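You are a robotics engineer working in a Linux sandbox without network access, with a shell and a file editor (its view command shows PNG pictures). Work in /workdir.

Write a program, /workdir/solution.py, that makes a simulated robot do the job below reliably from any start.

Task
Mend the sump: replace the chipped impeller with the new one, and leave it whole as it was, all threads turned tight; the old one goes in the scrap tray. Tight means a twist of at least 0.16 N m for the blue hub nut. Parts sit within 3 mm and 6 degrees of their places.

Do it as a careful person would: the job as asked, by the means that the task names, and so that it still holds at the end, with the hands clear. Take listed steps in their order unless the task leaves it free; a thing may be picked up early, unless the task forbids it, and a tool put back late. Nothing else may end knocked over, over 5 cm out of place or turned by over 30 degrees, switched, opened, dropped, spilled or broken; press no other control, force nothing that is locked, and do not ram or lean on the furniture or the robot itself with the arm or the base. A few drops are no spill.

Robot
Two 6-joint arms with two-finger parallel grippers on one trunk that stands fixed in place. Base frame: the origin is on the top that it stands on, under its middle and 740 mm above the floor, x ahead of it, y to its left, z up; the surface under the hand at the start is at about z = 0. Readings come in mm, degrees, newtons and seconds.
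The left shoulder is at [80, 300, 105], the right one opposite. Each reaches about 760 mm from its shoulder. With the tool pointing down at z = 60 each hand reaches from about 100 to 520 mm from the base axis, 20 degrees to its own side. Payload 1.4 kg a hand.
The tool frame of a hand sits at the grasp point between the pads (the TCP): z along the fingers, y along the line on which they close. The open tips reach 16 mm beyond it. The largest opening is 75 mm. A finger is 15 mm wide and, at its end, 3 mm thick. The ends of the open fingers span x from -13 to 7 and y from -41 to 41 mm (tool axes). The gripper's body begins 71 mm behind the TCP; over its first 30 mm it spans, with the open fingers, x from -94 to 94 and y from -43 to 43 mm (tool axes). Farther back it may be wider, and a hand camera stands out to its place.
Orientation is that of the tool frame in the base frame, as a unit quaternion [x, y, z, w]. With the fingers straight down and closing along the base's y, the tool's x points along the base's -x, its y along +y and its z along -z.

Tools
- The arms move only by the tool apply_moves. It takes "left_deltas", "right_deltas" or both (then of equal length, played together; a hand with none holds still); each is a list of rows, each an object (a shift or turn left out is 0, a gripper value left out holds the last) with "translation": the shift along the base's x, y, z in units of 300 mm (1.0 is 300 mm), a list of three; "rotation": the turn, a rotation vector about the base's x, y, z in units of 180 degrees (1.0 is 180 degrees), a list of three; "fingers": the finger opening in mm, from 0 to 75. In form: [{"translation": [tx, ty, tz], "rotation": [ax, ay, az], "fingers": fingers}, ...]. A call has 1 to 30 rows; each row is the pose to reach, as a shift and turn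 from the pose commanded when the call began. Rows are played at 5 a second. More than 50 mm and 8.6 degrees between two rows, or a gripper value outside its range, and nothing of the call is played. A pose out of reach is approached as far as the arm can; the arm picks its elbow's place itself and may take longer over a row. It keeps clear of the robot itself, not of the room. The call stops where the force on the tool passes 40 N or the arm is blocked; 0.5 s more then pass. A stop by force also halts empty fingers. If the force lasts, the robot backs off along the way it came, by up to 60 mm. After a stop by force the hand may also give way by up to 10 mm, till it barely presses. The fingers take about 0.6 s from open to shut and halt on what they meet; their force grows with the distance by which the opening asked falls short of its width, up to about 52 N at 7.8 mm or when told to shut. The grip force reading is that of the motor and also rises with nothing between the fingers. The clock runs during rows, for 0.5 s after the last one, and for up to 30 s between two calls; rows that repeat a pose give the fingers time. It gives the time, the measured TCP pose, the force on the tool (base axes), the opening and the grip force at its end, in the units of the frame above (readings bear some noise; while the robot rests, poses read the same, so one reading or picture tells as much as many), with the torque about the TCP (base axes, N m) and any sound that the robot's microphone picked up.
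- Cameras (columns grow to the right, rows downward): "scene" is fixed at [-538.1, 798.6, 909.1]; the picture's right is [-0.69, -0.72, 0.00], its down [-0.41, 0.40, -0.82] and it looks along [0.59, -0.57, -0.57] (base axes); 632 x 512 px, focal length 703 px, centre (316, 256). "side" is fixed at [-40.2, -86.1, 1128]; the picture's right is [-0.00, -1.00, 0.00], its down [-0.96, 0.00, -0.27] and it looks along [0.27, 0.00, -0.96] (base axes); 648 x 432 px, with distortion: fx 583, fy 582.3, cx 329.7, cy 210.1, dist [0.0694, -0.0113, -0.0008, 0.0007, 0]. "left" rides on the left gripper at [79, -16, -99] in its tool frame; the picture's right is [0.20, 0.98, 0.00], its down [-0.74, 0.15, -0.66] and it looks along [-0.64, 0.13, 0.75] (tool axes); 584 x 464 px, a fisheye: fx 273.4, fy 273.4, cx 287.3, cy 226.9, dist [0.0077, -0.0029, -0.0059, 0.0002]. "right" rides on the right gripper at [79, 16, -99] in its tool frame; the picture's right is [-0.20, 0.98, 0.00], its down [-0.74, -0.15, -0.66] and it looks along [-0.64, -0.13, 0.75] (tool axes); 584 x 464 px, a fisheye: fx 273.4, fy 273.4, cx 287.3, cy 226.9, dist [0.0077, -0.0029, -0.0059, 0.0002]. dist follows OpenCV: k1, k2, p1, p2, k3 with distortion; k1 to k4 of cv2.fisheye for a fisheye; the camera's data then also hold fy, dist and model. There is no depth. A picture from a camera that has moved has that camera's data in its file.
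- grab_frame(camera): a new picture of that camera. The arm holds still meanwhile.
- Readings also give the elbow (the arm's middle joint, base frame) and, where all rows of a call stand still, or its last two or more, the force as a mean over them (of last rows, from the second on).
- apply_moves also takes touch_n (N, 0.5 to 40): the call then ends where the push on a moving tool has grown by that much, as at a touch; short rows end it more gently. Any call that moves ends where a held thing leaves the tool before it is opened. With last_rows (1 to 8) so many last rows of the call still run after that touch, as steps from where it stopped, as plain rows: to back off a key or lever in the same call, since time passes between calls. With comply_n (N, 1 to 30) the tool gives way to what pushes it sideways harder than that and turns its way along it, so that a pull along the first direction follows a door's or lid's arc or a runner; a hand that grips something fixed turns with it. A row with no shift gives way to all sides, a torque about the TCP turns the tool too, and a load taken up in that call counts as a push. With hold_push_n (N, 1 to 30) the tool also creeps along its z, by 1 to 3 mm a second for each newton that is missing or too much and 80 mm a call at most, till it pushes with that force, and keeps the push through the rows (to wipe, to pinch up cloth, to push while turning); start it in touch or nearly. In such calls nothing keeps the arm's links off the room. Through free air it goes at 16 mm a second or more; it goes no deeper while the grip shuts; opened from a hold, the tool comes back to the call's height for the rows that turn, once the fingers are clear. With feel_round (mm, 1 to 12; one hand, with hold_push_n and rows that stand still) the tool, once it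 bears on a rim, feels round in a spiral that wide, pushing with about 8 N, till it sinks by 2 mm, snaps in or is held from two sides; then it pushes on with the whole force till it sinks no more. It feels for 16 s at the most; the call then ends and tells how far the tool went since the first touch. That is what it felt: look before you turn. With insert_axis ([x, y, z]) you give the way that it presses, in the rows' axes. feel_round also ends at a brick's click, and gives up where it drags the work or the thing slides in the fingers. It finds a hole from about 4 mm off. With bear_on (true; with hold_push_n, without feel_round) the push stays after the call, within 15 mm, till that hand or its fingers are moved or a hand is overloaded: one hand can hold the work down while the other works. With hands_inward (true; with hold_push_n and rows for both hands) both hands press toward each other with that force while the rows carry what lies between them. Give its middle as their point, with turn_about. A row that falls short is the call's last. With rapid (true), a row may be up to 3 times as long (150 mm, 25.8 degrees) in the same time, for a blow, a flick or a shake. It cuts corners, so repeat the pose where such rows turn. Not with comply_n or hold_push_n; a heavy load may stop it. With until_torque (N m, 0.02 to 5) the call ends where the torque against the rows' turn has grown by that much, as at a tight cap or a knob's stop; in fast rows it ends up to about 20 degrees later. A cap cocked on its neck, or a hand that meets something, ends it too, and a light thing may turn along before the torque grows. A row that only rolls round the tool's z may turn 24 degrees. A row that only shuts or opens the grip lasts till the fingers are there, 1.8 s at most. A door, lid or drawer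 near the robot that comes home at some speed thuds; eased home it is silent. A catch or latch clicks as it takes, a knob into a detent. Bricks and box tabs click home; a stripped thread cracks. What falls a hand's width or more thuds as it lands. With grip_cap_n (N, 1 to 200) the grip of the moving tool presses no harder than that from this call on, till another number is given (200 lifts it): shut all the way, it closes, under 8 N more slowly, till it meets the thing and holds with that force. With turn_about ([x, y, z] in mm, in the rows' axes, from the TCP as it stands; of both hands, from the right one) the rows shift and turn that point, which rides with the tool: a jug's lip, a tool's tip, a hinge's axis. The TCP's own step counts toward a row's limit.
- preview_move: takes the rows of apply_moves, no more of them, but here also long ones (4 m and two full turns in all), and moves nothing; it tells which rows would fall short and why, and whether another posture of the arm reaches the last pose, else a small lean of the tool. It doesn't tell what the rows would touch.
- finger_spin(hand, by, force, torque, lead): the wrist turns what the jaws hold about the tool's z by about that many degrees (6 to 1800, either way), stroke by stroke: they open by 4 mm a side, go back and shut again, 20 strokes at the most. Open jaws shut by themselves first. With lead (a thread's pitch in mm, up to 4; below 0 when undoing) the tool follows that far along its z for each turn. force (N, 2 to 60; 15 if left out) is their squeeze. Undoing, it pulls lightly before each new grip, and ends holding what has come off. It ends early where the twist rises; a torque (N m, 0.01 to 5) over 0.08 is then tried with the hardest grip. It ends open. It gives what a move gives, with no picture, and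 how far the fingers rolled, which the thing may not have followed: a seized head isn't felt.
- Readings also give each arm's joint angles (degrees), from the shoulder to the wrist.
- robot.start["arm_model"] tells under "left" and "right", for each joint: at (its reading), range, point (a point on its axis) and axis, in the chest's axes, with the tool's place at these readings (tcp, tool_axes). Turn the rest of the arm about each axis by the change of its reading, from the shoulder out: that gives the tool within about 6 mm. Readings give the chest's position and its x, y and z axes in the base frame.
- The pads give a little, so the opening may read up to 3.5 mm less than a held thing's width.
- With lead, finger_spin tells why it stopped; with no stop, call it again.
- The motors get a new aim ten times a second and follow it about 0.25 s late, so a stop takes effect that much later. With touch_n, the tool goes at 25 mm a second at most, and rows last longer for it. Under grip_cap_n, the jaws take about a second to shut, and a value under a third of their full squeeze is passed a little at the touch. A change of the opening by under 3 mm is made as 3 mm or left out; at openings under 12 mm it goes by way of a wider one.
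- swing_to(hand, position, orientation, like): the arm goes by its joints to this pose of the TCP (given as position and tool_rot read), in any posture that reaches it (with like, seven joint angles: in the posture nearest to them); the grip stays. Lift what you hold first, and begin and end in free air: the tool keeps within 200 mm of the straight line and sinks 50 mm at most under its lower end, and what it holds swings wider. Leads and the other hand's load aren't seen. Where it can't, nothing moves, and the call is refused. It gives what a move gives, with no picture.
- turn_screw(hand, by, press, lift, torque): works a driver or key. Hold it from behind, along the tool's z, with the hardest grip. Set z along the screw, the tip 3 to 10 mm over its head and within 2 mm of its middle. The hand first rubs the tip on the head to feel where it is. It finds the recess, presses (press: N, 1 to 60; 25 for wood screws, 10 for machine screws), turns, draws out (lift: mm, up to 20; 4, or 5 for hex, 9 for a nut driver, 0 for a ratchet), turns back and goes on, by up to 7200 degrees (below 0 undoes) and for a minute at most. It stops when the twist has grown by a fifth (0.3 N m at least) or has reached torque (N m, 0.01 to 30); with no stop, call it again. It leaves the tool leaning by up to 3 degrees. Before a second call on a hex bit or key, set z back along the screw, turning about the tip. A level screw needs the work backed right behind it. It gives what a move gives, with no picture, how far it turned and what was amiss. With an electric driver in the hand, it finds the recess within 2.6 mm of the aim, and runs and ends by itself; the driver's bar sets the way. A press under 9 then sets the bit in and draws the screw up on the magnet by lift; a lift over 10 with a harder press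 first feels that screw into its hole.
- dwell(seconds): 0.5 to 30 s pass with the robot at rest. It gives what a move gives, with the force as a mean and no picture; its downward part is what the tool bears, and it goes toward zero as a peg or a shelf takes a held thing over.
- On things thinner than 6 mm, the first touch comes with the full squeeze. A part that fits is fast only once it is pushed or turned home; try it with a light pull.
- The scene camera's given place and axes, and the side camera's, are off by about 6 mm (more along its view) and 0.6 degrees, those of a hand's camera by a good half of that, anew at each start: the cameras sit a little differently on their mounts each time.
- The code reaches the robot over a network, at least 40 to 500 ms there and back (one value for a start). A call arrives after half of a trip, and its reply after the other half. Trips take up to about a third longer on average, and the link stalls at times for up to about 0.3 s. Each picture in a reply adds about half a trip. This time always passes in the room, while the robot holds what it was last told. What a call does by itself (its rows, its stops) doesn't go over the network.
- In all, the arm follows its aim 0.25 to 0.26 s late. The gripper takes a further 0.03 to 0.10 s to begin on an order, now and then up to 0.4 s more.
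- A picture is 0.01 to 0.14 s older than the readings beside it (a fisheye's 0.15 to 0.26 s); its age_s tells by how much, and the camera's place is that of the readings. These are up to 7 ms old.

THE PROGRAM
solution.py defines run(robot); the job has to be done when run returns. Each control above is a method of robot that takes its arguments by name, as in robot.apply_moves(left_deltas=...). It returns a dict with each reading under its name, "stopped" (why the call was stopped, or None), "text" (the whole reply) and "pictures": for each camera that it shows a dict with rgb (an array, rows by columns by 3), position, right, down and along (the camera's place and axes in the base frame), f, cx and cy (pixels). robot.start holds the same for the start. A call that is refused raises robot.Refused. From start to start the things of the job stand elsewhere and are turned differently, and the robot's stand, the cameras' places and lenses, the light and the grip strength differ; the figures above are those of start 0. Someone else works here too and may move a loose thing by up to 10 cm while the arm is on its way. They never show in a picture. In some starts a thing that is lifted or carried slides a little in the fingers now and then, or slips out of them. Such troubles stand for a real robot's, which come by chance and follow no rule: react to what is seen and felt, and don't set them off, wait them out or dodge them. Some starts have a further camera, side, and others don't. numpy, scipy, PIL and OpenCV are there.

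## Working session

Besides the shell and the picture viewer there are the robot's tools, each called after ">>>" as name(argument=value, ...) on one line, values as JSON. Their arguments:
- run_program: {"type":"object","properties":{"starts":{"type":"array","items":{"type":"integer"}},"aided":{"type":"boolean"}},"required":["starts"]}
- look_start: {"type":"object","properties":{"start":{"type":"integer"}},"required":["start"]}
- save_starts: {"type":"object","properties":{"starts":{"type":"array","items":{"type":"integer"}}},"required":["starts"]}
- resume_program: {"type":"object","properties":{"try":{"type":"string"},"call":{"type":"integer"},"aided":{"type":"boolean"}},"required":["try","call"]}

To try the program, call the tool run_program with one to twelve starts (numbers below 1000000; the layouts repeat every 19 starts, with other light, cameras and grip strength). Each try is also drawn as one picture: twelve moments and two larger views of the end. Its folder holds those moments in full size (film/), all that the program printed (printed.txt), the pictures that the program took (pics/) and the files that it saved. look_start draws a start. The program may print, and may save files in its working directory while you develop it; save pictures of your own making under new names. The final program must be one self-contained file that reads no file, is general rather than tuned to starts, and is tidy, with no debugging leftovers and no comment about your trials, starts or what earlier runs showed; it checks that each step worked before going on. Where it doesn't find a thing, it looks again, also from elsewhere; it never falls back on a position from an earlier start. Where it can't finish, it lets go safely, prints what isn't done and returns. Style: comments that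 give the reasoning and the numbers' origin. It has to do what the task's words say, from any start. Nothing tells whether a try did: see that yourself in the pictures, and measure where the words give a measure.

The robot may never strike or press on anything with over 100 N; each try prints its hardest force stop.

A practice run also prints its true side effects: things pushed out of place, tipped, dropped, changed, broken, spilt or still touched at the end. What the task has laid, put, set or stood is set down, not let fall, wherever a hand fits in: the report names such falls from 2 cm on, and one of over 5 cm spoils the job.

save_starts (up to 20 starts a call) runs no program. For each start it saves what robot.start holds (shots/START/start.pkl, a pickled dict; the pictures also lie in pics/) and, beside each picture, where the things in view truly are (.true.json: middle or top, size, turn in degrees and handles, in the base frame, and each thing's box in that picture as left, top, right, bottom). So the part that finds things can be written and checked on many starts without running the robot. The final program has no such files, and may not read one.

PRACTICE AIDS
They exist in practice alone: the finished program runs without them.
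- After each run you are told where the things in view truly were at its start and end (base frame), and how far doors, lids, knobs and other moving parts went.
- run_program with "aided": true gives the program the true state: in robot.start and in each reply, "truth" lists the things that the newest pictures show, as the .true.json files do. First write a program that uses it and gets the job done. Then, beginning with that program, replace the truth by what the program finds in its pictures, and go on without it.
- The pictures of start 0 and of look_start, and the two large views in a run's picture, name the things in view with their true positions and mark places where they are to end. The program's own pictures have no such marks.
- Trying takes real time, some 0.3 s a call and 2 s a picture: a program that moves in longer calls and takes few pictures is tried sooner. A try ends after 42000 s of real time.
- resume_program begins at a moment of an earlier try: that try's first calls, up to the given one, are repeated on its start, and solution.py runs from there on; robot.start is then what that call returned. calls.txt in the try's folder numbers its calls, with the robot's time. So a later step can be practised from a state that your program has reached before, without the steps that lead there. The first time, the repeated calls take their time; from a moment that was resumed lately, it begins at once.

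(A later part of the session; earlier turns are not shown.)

View /tmp/m.png

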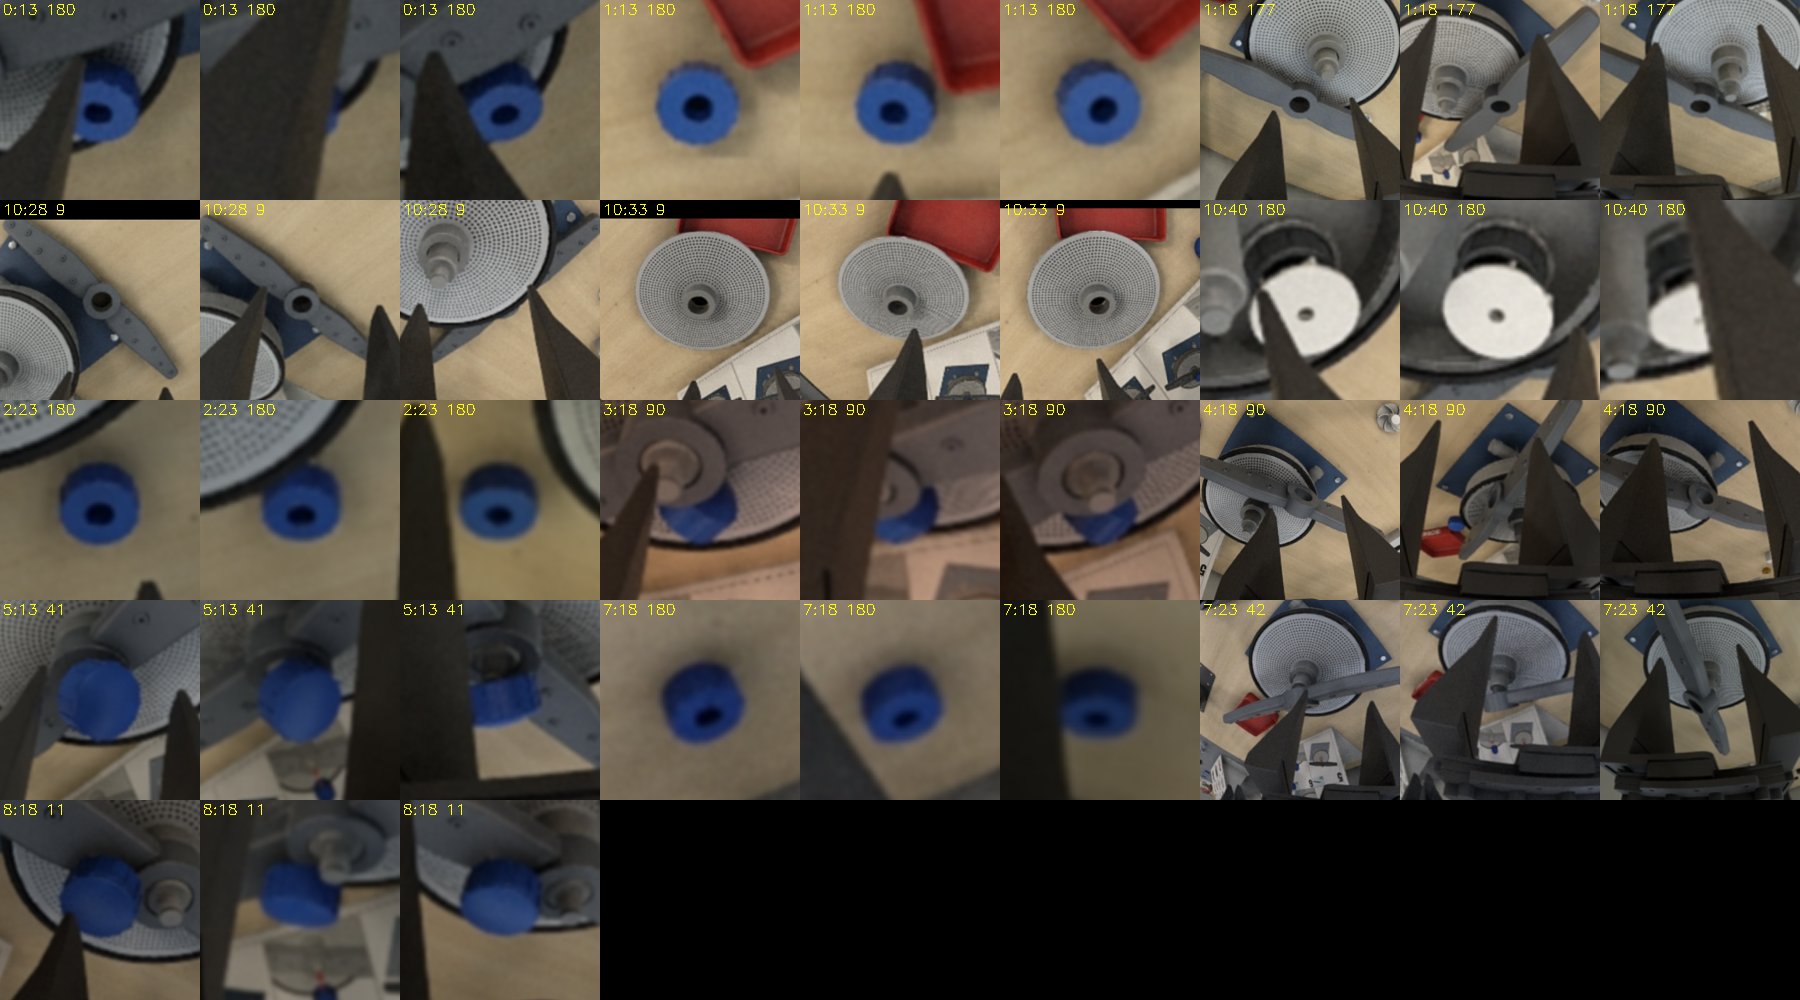

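```bash
cd /workdir; ls src dev; wc -l src/p*.py
```

```text
dev:
ba.py
ba1.py
ba2.py
ba3.py
ba4.py
bak
bias.py
cam.py
charts.py
dl.py
drops.py
e1.py
e10.py
e11.py
e12.py
e13.py
e14.py
e15.py
e16.py
e17.py
e18.py
e19.py
e2.py
e3.py
e4.py
e5.py
e6.py
e7.py
e8.py
e9.py
ed.py
edge.py
end.py
imp.py
insp.py
kin.py
l.py
lg.sh
mk.sh
mont.py
mounts.pkl
ov.py
plans.sh
troubles.py
views.pkl
x_lib.py
x_st0.py

src:
d_cover.py
d_drop.py
d_plan.py
d_prev.py
d_stat.py
dev.py
mk.sh
off.py
p1_geometry.py
p2_vision.py
p3_shapes.py
p4_bench.py
p5_hand.py
p6_plan.py
p7_job.py
  158 src/p1_geometry.py
  209 src/p2_vision.py
  172 src/p3_shapes.py
  259 src/p4_bench.py
  370 src/p5_hand.py
  157 src/p6_plan.py
  438 src/p7_job.py
 1763 total
```

```bash
cd /workdir/src; cat p1_geometry.py p2_vision.py
```

```text
"""Mend the sump: swap the chipped impeller for the new one and close the sump again.

The nut, the spray arm and the filter screen come off in turn and are set down on bare table, the
impellers are swapped, and the three parts go back.

The arms' readings are some millimetres and degrees off, while the parts fit within a millimetre.
The sump, though, is bolted down square to the robot and its shape is known, so it serves as the
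calibration target: every picture that shows it tells where that hand truly is. Hence all places
are given in the sump's frame: the base's axes, with the origin on the table under the sump's post.
Lengths are in mm, angles in degrees, forces in N, and poses are 4 x 4 matrices.
"""
import contextlib
import functools
import heapq
import itertools
from collections import namedtuple

import cv2
import numpy as np
from scipy.ndimage import minimum_filter1d
from scipy.spatial.transform import Rotation


class GiveUp(Exception):
    """The job cannot be finished; the text says why."""


class Mishap(Exception):
    """A step went wrong in a way that another try may mend."""


# ---------------------------------------------------------------------------------------------
# Geometry
# ---------------------------------------------------------------------------------------------

def spin(x=0.0, y=0.0, z=0.0):
    """The rotation matrix of a rotation vector."""
    return cv2.Rodrigues(np.radians([x, y, z]))[0]


def frame(place=(0, 0, 0), axes=np.eye(3)):
    pose = np.eye(4)
    pose[:3, :3], pose[:3, 3] = axes, place
    return pose


def inverse(pose):
    return frame(-pose[:3, 3] @ pose[:3, :3], pose[:3, :3].T)


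def placed(pose, points):
    return points @ pose[:3, :3].T + pose[:3, 3]


def raised(pose, height):
    return frame((0, 0, height)) @ pose


def step(old, new):
    """The shift and the rotation vector, as six numbers, that lead from one pose to another."""
    turn = Rotation.from_matrix(new[:3, :3] @ old[:3, :3].T).as_rotvec()
    return np.r_[new[:3, 3] - old[:3, 3], np.degrees(turn)]


def stepped(pose, by, pivot=None):
    """The pose after such a step; it turns about the pivot, else about its own origin."""
    pivot = pose[:3, 3] if pivot is None else pivot
    turn = spin(*by[3:])
    return frame(pivot + by[:3] - turn @ pivot, turn) @ pose


def wrapped(angle):
    return (angle + 180) % 360 - 180


def yaw_of(pose):
    """The turn about the vertical, read off the y axis, which a hand's tilt leaves level."""
    return np.degrees(np.arctan2(-pose[0, 1], pose[1, 1]))


def slant_of(pose):
    """How far a part's axis is from upright."""
    return np.degrees(np.arccos(np.clip(pose[2, 2], -1, 1)))


def upright(place, yaw=0.0):
    return frame(place, spin(z=yaw))


def turned(pose, angle):
    """The pose after a turn about its own z axis."""
    return pose @ upright((0, 0, 0), angle)


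def pointing(place, yaw, tilt=0.0):
    """A tool pose with the fingers down, tilted about their closing line away from the camera."""
    return frame(place, spin(z=yaw) @ spin(y=180 - tilt))


def heading(angles):
    """Level unit vectors."""
    angles = np.radians(angles)
    return np.stack([np.cos(angles), np.sin(angles), 0 * angles], -1)


def bearing_of(vector):
    return np.degrees(np.arctan2(vector[1], vector[0]))


def lattice(*ranges):
    return np.stack(np.meshgrid(*ranges, indexing='ij'), -1).reshape(-1, len(ranges))


class Chain:
    """The kinematics of one arm in the base frame, from the model that the robot gives."""

    MOVING = [0, 1, 3, 4, 5, 6]  # the third of the seven joints is a dummy

    def __init__(self, start, name):
        model = start['arm_model'][name]
        chest = frame(start['chest position'], np.array(start['chest axes']).T)
        self.home = np.array(model['at'])[self.MOVING]
        self.limits = np.array(model['range'])[self.MOVING]
        self.points = placed(chest, np.array(model['point'])[self.MOVING])
        self.axes = np.array(model['axis'])[self.MOVING] @ chest[:3, :3].T
        self.axes /= np.linalg.norm(self.axes, axis=1, keepdims=True)
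        u, _, v = np.linalg.svd(np.array(model['tool_axes']).T)
        self.tool = chest @ frame(model['tcp'], u @ v)

    def forward(self, joints):
        """The tool's pose, and its step for each degree of each joint."""
        turn, shift, axes, points = np.eye(3), np.zeros(3), [], []
        for axis, point, angle in zip(self.axes, self.points, joints - self.home):
            axes.append(turn @ axis)
            points.append(turn @ point + shift)
            turn = turn @ spin(*(axis * angle))
            shift = points[-1] - turn @ point
        pose = frame(shift, turn) @ self.tool
        sweep = np.radians(np.cross(axes, pose[:3, 3] - np.array(points)))
        return pose, np.hstack([sweep, axes]).T

    def backward(self, pose):
        """The joint angles for a pose with the elbow up, or None if there are none."""
        bearing = bearing_of(pose[:3, 3] - self.points[0])
        joints = self.home.copy()
        joints[0] = bearing * self.axes[0, 2]
        joints[5] = wrapped(yaw_of(pose) - bearing) * np.sign(self.axes[5, 2])
        scale = np.repeat([1, 4], 3)  # a degree counts as much as 4 mm
        for _ in range(25):
            here, slope = self.forward(joints)
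            error, slope = step(here, pose) * scale, slope * scale[:, None]
            if np.abs(error).max() < 0.02:
                return joints
            change = np.linalg.solve(slope.T @ slope + 0.01 * np.eye(6), slope.T @ error)
            joints = joints + change * min(1, 25 / np.abs(change).max())
        return None


# ---------------------------------------------------------------------------------------------
# Seeing: known shapes are laid over the edges in a hand camera's picture
# ---------------------------------------------------------------------------------------------
# A shape is a function that takes the eye's place in the thing's own frame and gives its layers,
# from the top down. A layer is (edges, solids). Each row of edges holds a point, its tangent, its
# outward direction and the mix of red, green and blue that rises outward across it. Solids are
# convex clouds of points, which hide the layers under them.

DARK = np.array([1, 1, 1]) / 3  # the tones of things, by what sets them off from their ground
BRIGHT = -DARK
BLUE = np.array([1, 0, -1])
BROWN = -BLUE
WHITE = np.array([0, 0, -1])  # white and light grey differ most from wood in their blue
SLATE = np.array([1, 0, 0])  # dark grey differs most from wood in its red
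RED = np.array([0, 1, 0])  # and red in its green
NO_EDGES = np.zeros((0, 12))


def line(start, end, outward, tone, count):
    start, end = np.array(start, float), np.array(end, float)
    points = start + (end - start) * (np.arange(count)[:, None] + 0.5) / count
    rest = np.r_[(end - start) / np.linalg.norm(end - start), outward, tone]
    return np.hstack([points, np.tile(rest, (count, 1))])


def arc(radius, z, tone, count, centre=(0, 0), first=0, last=360):
    angles = first + (last - first) * (np.arange(count) + 0.5) / count
    return np.hstack([heading(angles) * radius + [*centre, z], heading(angles + 90),
                      heading(angles), np.tile(tone, (count, 1))])


def drum(radius, low, high, tone, count, eye, centre=(0, 0)):
    """The outline of an upright cylinder: the far half of its top, the near half of its foot."""
    near = bearing_of(eye[:2] - centre)
    half = np.degrees(np.arccos(radius / max(np.hypot(*(eye[:2] - centre)), radius)))
    edges = [arc(radius, high, tone, count // 2, centre, near + half, near + 360 - half),
             arc(radius, low, tone, count // 2, centre, near - half, near + half)]
    for side in heading(np.array([near - half, near + half])):
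        edges.append(line(side * radius + [*centre, low], side * radius + [*centre, high],
                          side, tone, 1 + int(count * (high - low) / (9 * radius))))
    return np.vstack(edges)


def tube(radius, z, thickness, side, count, eye):
    """The outer (side 1) or inner (side -1) outline of a dark, level O-ring."""
    edges = arc(radius, z, DARK, count)
    outward = np.cross(edges[:, 3:6], eye - edges[:, :3])
    edges[:, 6:9] = side * outward / np.linalg.norm(outward, axis=1, keepdims=True)
    edges[:, :3] += thickness / 2 * edges[:, 6:9]
    return edges


def rings(*sizes, centre=(0, 0)):
    """A round solid from (radius, height) pairs."""
    return np.vstack([heading(np.arange(0, 360, 15)) * r + [*centre, z] for r, z in sizes])


def sample(image, pixels):
    pixels = np.float32(pixels)
    return cv2.remap(image, pixels[..., 0], pixels[..., 1], cv2.INTER_LINEAR,
                     borderMode=cv2.BORDER_REPLICATE)


class View:
    """A picture from a hand's fisheye camera. Points are given in the camera's own frame."""

    def __init__(self, picture):
        self.image = cv2.GaussianBlur(np.float32(picture['rgb']), (0, 0), 0.7)
        self.focal = np.array([picture['f'], picture.get('fy', picture['f'])])
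        self.middle = np.array([picture['cx'], picture['cy']])
        self.bend = np.r_[picture['dist'][3::-1], 1]
        # The lens's image circle ends a little beyond the picture's sides; outside it is black.
        rows, columns = np.indices(self.image.shape[:2])
        off_middle = np.hypot(columns - self.middle[0], rows - self.middle[1])
        self.blind = np.uint8(off_middle > 0.49 * columns.shape[1])
        self.blind[:4] = self.blind[-4:] = 1

    def compare_with(self, wood):
        """Gives each pixel's warmth, tint and light, as logarithms, against the table's wood.

        The cameras' colour casts differ, so colours mean something only beside the wood's. Its
        own warmth drifts by 0.1 with the light's sheen, so that is taken from the wood nearby.
        """
        red, green, blue = np.moveaxis(np.log((self.image + 4) / np.float32(wood)), -1, 0)
        warmth, tint, light = (cv2.GaussianBlur(shade, (0, 0), 1) for shade in (
            red - blue, green - (red + blue) / 2, (red + green + blue) / 3))
        plain = (self.mask == 0) & (np.abs(tint) < 0.08) & (light > -0.7)
        drift = 0
        for _ in range(3):
            wooden = np.float32(plain & (warmth - drift > -0.07) & (warmth - drift < 0.2))
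            total, share = (cv2.blur(cv2.blur(layer, (99, 99)), (99, 99))
                            for layer in (wooden * warmth, wooden))
            drift = total / (share + 0.01)
        self.shades = np.dstack([warmth - drift, tint, light])

    def pixels(self, points):
        off_axis = np.hypot(points[..., 0], points[..., 1]) + 1e-9
        angle = np.arctan2(off_axis, points[..., 2])
        reach = angle * np.polyval(self.bend, np.minimum(angle ** 2, 2)) / off_axis
        return points[..., :2] * reach[..., None] * self.focal + self.middle

    def covered(self, mask, solids, pose):
        """The mask with these solids drawn in, and a seam of 3 pixels for blur and error."""
        mask = mask.copy()
        for solid in solids:
            hull = cv2.convexHull(np.int32(np.round(self.pixels(placed(pose, solid)))))
            cv2.fillConvexPoly(mask, hull, 1)
            cv2.polylines(mask, [hull], True, 1, 6)
        return mask

    def outline(self, shape, pose, mask):
        """The edges of a shape that are in sight: their points, pixels, normals and tones."""
        shown = []
        for edges, solids in shape(inverse(pose)[:3, 3]):
            if len(edges):
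                pixels = self.pixels(placed(pose, edges[:, :3]))
                shown.append(edges[sample(mask, pixels[None])[0] == 0])
            mask = self.covered(mask, solids, pose)
        edges = np.vstack(shown)
        points = placed(pose, edges[:, :3])
        pixels = self.pixels(points)
        along, outward = (self.pixels(points + 0.2 * edges[:, k:k + 3] @ pose[:3, :3].T) - pixels
                          for k in (3, 6))
        normals = along[:, ::-1] * [1, -1]
        normals *= (np.sign((normals * outward).sum(1)) / (np.hypot(*along.T) + 1e-9))[:, None]
        return points, pixels, normals, edges[:, 9:]

    def edge_offsets(self, pixels, normals, tones, window):
        """How far along its normal each edge truly lies, and its contrast over one pixel."""
        offsets = np.arange(-window - 1, window + 1.1, 0.5)
        track = pixels[:, None] + offsets[:, None] * normals[:, None]
        aside = normals[:, None, ::-1] * [1, -1]
        colours = sum(sample(self.image, track + k * aside) for k in (-1, 0, 1)) / 3
        profile = (colours * tones[:, None]).sum(2)
        rise = profile[:, 2:] - profile[:, :-2]
        before, peak, after = rise[:, :-2], rise[:, 1:-1], rise[:, 2:]
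        contrast = peak / (colours[:, 2:-2].mean(2) + 8) * ((peak > before) & (peak >= after))
        # Among clear edges the nearest one wins, not the strongest.
        merit = np.minimum(contrast, 0.2) * np.exp(-0.5 * (offsets[2:-2] / window) ** 2)
        best = np.arange(len(merit)), merit.argmax(1)
        curve = np.minimum((before - 2 * peak + after)[best], -1e-6)
        return offsets[2:-2][best[1]] + 0.25 * (before - after)[best] / curve, contrast[best]


class Match:
    """Finds a thing's pose in a view. The eye (camera pose) and the thing share any one frame."""

    def __init__(self, view, eye, shape, pose, mask):
        self.view, self.eye, self.shape, self.pose, self.mask = view, eye, shape, pose, mask
        self.share, self.count, self.weight = 0.0, 0, np.zeros((6, 6))

    @property
    def good(self):
        return self.share > 0.65 and self.count >= 20

    def outline(self):
        points, *rest = self.view.outline(self.shape, inverse(self.eye) @ self.pose, self.mask)
        return placed(self.eye, points), *rest

    def seek(self, steps, pivot, span):
        """Takes that one of the steps after which the edges, span pixels wide, show best."""
        points, _, normals, tones = self.outline()
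        if len(points) < 8:
            return self
        thinned = slice(None, None, 1 + len(points) // 150)
        points, normals, tones = points[thinned], normals[thinned], tones[thinned]
        steps = np.pad(steps, ((0, 0), (0, 6 - steps.shape[1])))[:, None]
        tried = points + steps[..., :3] + np.cross(np.radians(steps[..., 3:]), points - pivot)
        pixels = self.view.pixels(placed(inverse(self.eye), tried))
        inner, outer = (sample(self.view.image, pixels + k * span * normals) for k in (-1, 1))
        contrast = ((outer - inner) * tones).sum(2) / ((outer + inner).mean(2) / 2 + 8)
        merit = (np.clip(contrast, -0.3, 0.5) * (sample(self.mask, pixels) == 0)).sum(1)
        self.pose = stepped(self.pose, steps[merit.argmax(), 0], pivot)
        return self

    def fit(self, spread, pivot, windows=(5, 3, 2, 2)):
        """Pulls the outline onto the edges, within ever narrower windows of pixels.

        spread tells how far each of a step's six numbers may be off beforehand. Afterwards count
        edge points, that share of those in sight, lie within a pixel of an edge, and weight is
        the inverse covariance that the picture alone gives for a step about the pivot.
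        """
        first, total, prior = self.pose, np.zeros(6), np.diag(1.0 / np.square(spread))
        for window in windows:
            points, pixels, normals, tones = self.outline()
            if len(points) < 8:
                self.share, self.count = 0.0, 0
                break
            offsets, contrast = self.view.edge_offsets(pixels, normals, tones, window)
            clear = contrast > 0.035
            nudged = self.view.pixels(placed(inverse(self.eye), points + 0.1 * np.eye(3)[:, None]))
            slope = ((nudged - pixels) * normals).sum(2).T / 0.1
            slope = np.hstack([slope, np.radians(np.cross(points - pivot - total[:3], slope))])
            change = np.zeros(6)
            for tolerance in np.array([0.6, 0.35, 0.25, 0.25]) * window:
                # An edge is good to a quarter of a pixel, but neighbours err alike: all the
                # points together count as no more than 40.
                trust = clear / (1 + ((offsets - slope @ change) / tolerance) ** 2) ** 2
                trust *= min(1, 40 / max(clear.sum(), 1)) / 0.25 ** 2
                self.weight = slope.T @ (slope * trust[:, None])
                change = np.linalg.solve(self.weight + prior,
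                                         slope.T @ (trust * offsets) - prior @ total)
            total += change
            self.pose = stepped(first, total, pivot)
            agrees = clear & (np.abs(offsets - slope @ change) < 1)
            self.share, self.count = agrees.mean(), agrees.sum()
        return self
```

```bash
cd /workdir/src; cat p3_shapes.py
```

```text
# ---------------------------------------------------------------------------------------------
# The things of the job and the hand, as measured in close pictures
# ---------------------------------------------------------------------------------------------

def nut_shape(eye):
    return [(drum(17.1, 0, 16.1, BLUE, 48, eye), [rings((17, 0), (17, 17), (14, 20))])]


BLADE = [(24, 15.3), (61, 18.5), (142, 10.1)]  # along the spray arm, and its half width there
BLADE_Z = 1.7, 12.7
NOZZLES = np.array([[40.5, 5], [66.5, -6], [92.6, 5]])


def spray_arm_shape(eye):
    edges, solids = [], []
    for end in (-1, 1):
        for (x0, y0), (x1, y1) in zip(BLADE, BLADE[1:]):
            for side in (-1, 1):
                z = BLADE_Z[0] if side * eye[1] > y0 else BLADE_Z[1]
                edges.append(line((end * x0, side * y0, z), (end * x1, side * y1, z),
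                                  (0, side, 0), SLATE, (x1 - x0) // 6))
            solids.append(np.array([[end * x, side * y, z] for x, y in ((x0 - 6, y0), (x1 + 8, y1))
                                    for side in (-1, 1) for z in BLADE_Z], float))
        edges.append(line((end * 150, -5, BLADE_Z[1]), (end * 150, 5, BLADE_Z[1]),
                          (end, 0, 0), SLATE, 4))
        # The nozzles' bores show against any ground, but only from near and from above.
        edges += [arc(1.15, 16.3, DARK, 8, nozzle) for nozzle in end * NOZZLES
                  if eye[2] < 200 and np.hypot(*(eye[:2] - nozzle)) < 0.6 * eye[2]]
    far = bearing_of(eye) + 180  # the far wall of the hub's hole lies in shade
    hole = arc(11.7, 18.8, DARK, 10, first=far - 70, last=far + 70)
    return [(hole, [rings((21, 0), (21, 20))]), (np.vstack(edges), solids)]


def screen_shape(eye):
    return [(arc(11.6, 21.5, DARK, 16), [rings((19, 3), (19, 22))]),
            (arc(82, 2.8, WHITE, 90), [rings((82, 0), (82, 2.8))])]


def screen_spin(view, pose, mask):
    """By how much the screen has spun from a pose in the camera's frame, up to 15 degrees.

    Its rings have 60, 60, 72, 72 ... 132 holes, which line up every 30 degrees like a vernier.
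    """
    holes = np.vstack([heading(np.linspace(0, 360, 60 + ring // 2 * 12, endpoint=False))
                       * (31.1 + 3.64 * ring) + (0, 0, 2.8) for ring in range(13)])
    turns = np.arange(-15, 15, 0.25)
    pixels = view.pixels(np.array([placed(turned(pose, turn), holes) for turn in turns]))
    in_sight = (sample(mask, pixels) == 0).all(0)
    return turns[sample(view.image, pixels)[:, in_sight].sum((1, 2)).argmin()]


def impeller_shape(tone):
    def shape(eye):
        return [(arc(7.9, 20, tone, 16), [rings((8, 2), (8, 21))]),
                (drum(24.2, 0, 0.8, tone, 48, eye), [rings((24, 0), (24, 10))])]
    return shape


def tray_shape(eye):
    edges = []
    for out, reach, half in ((1, 0, 0), 60, 38), ((0, 1, 0), 50, 48):
        for out in np.array(out), -np.array(out):
            # Of a wall that is seen from outside the foot shows, of the others the top.
            middle = (reach - 1.5) * out if eye @ out > reach else reach * out + (0, 0, 23.5)
            along = half * np.cross(out, (0, 0, 1))
            edges.append(line(middle - along, middle + along, out, RED, 16))
    return [(np.vstack(edges), [lattice([-60, 60], [-50, 50], [0, 25])])]


class Part:
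    """A loose part. Its frame lies in the middle of its underside."""

    def __init__(self, name, shape, colour, seat, hub, grip_height, radius, core=(0, 0)):
        self.name, self.shape, self.colour, self.seat = name, shape, colour, seat
        self.hub = hub  # its width between the pads
        self.grip_height = grip_height  # of the pads' middle over its underside
        # Its footprint is all within the radius of a core with these half sides.
        self.radius, self.core = radius, np.array(core)
        self.round, self.reach = not any(core), radius + max(core)
        self.wide = self.reach > 50  # only then do its slant and turn show well
        self.solids = [solid for _, solids in shape(np.array([0, 1, 300])) for solid in solids]
        self.spine = lattice(np.linspace(-core[0], core[0], 1 + core[0] // 6), [0], [0])
        rim = rings((radius, 0), (radius * 2 / 3, 0), (radius / 3, 0))
        self.underside = np.vstack([point + rim[::1 if self.round else 6] for point in self.spine])
        self.pose = seat  # where it was last seen
        self.state = 'seated'  # or 'held', 'loose', 'scrapped', 'lost'

    @property
    def aboard(self):
        """Whether it lies on or in the sump, in its seat or not."""
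        return self.state in ('seated', 'loose') and on_sump(self.pose)

    def distance(self, points, pose):
        """How far points are from its footprint when it has this pose."""
        beyond = np.maximum(np.abs(placed(inverse(pose), points)[..., :2]) - self.core, 0)
        return np.linalg.norm(beyond, axis=-1) - self.radius

    def grip(self, tilt):
        """Its pose in the frame of a tool that holds it by the hub, with this tilt."""
        return frame(PADS) @ inverse(pointing((0, 0, self.grip_height), 0, tilt))


RIM_RADIUS, RIM_TOP = 88.6, 77  # the tub's black rim
POST_RADIUS, POST_TOP = 11, 115  # the post that carries the screen and the spray arm
STUD_RADIUS, STUD_TOP = 6, 127  # the nut's stud on top of it
SHAFT, SHAFT_TOP = (0, -46), 59  # the impeller's shaft


def on_sump(pose):
    return pose[2, 3] > 30 and np.hypot(*pose[:2, 3]) < RIM_RADIUS


def post_solids(foot):
    return [rings((POST_RADIUS, min(foot, POST_TOP)), (POST_RADIUS, POST_TOP)),
            rings((STUD_RADIUS, POST_TOP), (STUD_RADIUS, STUD_TOP))]


def sump_layers(eye, closed):
    """The bolted-down sump: its post, the rim with the screen in it or not, the blue plate."""
    rim = [tube(85.8, 74, 5.7, 1, 90, eye),
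           arc(82, 74.8, BRIGHT, 90) if closed else tube(85.8, 74, 5.7, -1, 90, eye)]
    plate = []
    for out, along in zip(heading(np.arange(0, 360, 90)), heading(np.arange(90, 450, 90))):
        middle = 100 * out + (0, 0, 0.7 if eye @ out > 100 else 3.5)
        plate.append(line(middle - 96 * along, middle + 96 * along, out, BLUE, 30))
        plate.append(drum(4.3, 3.5, 7.2, BRIGHT, 8, eye, 87.4 * (out + along)[:2]))
    return [(NO_EDGES, post_solids(72 if closed else 45)),
            (np.vstack(rim), [rings((90, 76), (89, 58), (75, 20))]), (np.vstack(plate), [])]


PADS = np.array([0, 0, 9.0])  # the middle of the stretch of the pads that meets a hub


def finger_edges(opening):
    """Straight stretches of the fingers' outline: back, outer side (two) and tip."""
    stretches = [((-45.3, 2.0, -30), (-9.8, -0.2, 9), (0, -1, 0), 14),
                 ((6.4, 7.6, -12), (6.4, 3.5, 11), (0, 1, 0), 8),
                 ((6.3, 24.2, -52), (6.7, 13.1, -26), (0, 1, 0), 8),
                 ((6.3, 0.7, 14.6), (7.0, 2.3, 13.9), (1, 0, 1), 2)]
    pad = np.array([0, opening / 2, 0])
    return np.vstack([line((start + pad) * side, (end + pad) * side, outward * side, DARK, count)
                      for side in np.array([[1, 1, 1], [1, -1, 1]])
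                      for start, end, outward, count in stretches])


def hand_solids(opening):
    """The fingers, each in three pieces, and the part of the gripper's body that is in sight."""
    slices = [(14.5, -8, 3), (-12, -29, 8), (-26, -42, 13), (-52, -62, 25), (-71, -62, 25)]
    solids = [np.array([[x, side * (opening / 2 + y), z] for z, back, thick in pair
                        for x, y in ((back, 0), (back, 3), (6.5, thick), (6.5, 0))])
              for side in (-1, 1) for pair in zip(slices, slices[1:])]
    return solids + [lattice([-94, -40, 12], np.linspace(-50, 50, 5), [-62, -140])]


def hand_points(opening):
    """Points all over the fingers, the face of the gripper's body and the camera."""
    share = np.linspace(0, 1, 5)[:, None, None]
    fingers = [(share * piece[:4] + (1 - share) * piece[4:]).reshape(-1, 3)
               for piece in hand_solids(opening)[:-1]]
    middles = [(points + np.roll(points, 1, 0)) / 2 for points in fingers]
    return np.vstack(fingers + middles + [lattice(np.linspace(-94, 100, 12), [-43, 0, 43], [-71])])


def camera_mount(name):
    """Where a hand's camera is meant to sit, in the tool's frame (from the robot's data)."""
    side = 1 if name == 'left' else -1
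    u, _, v = np.linalg.svd([[0.203 * side, -0.7385, -0.643],
                             [0.979, 0.1535 * side, 0.133 * side],
                             [0, -0.6567, 0.754]])
    return frame((79.1, -16.2 * side, -99), u @ v)
```

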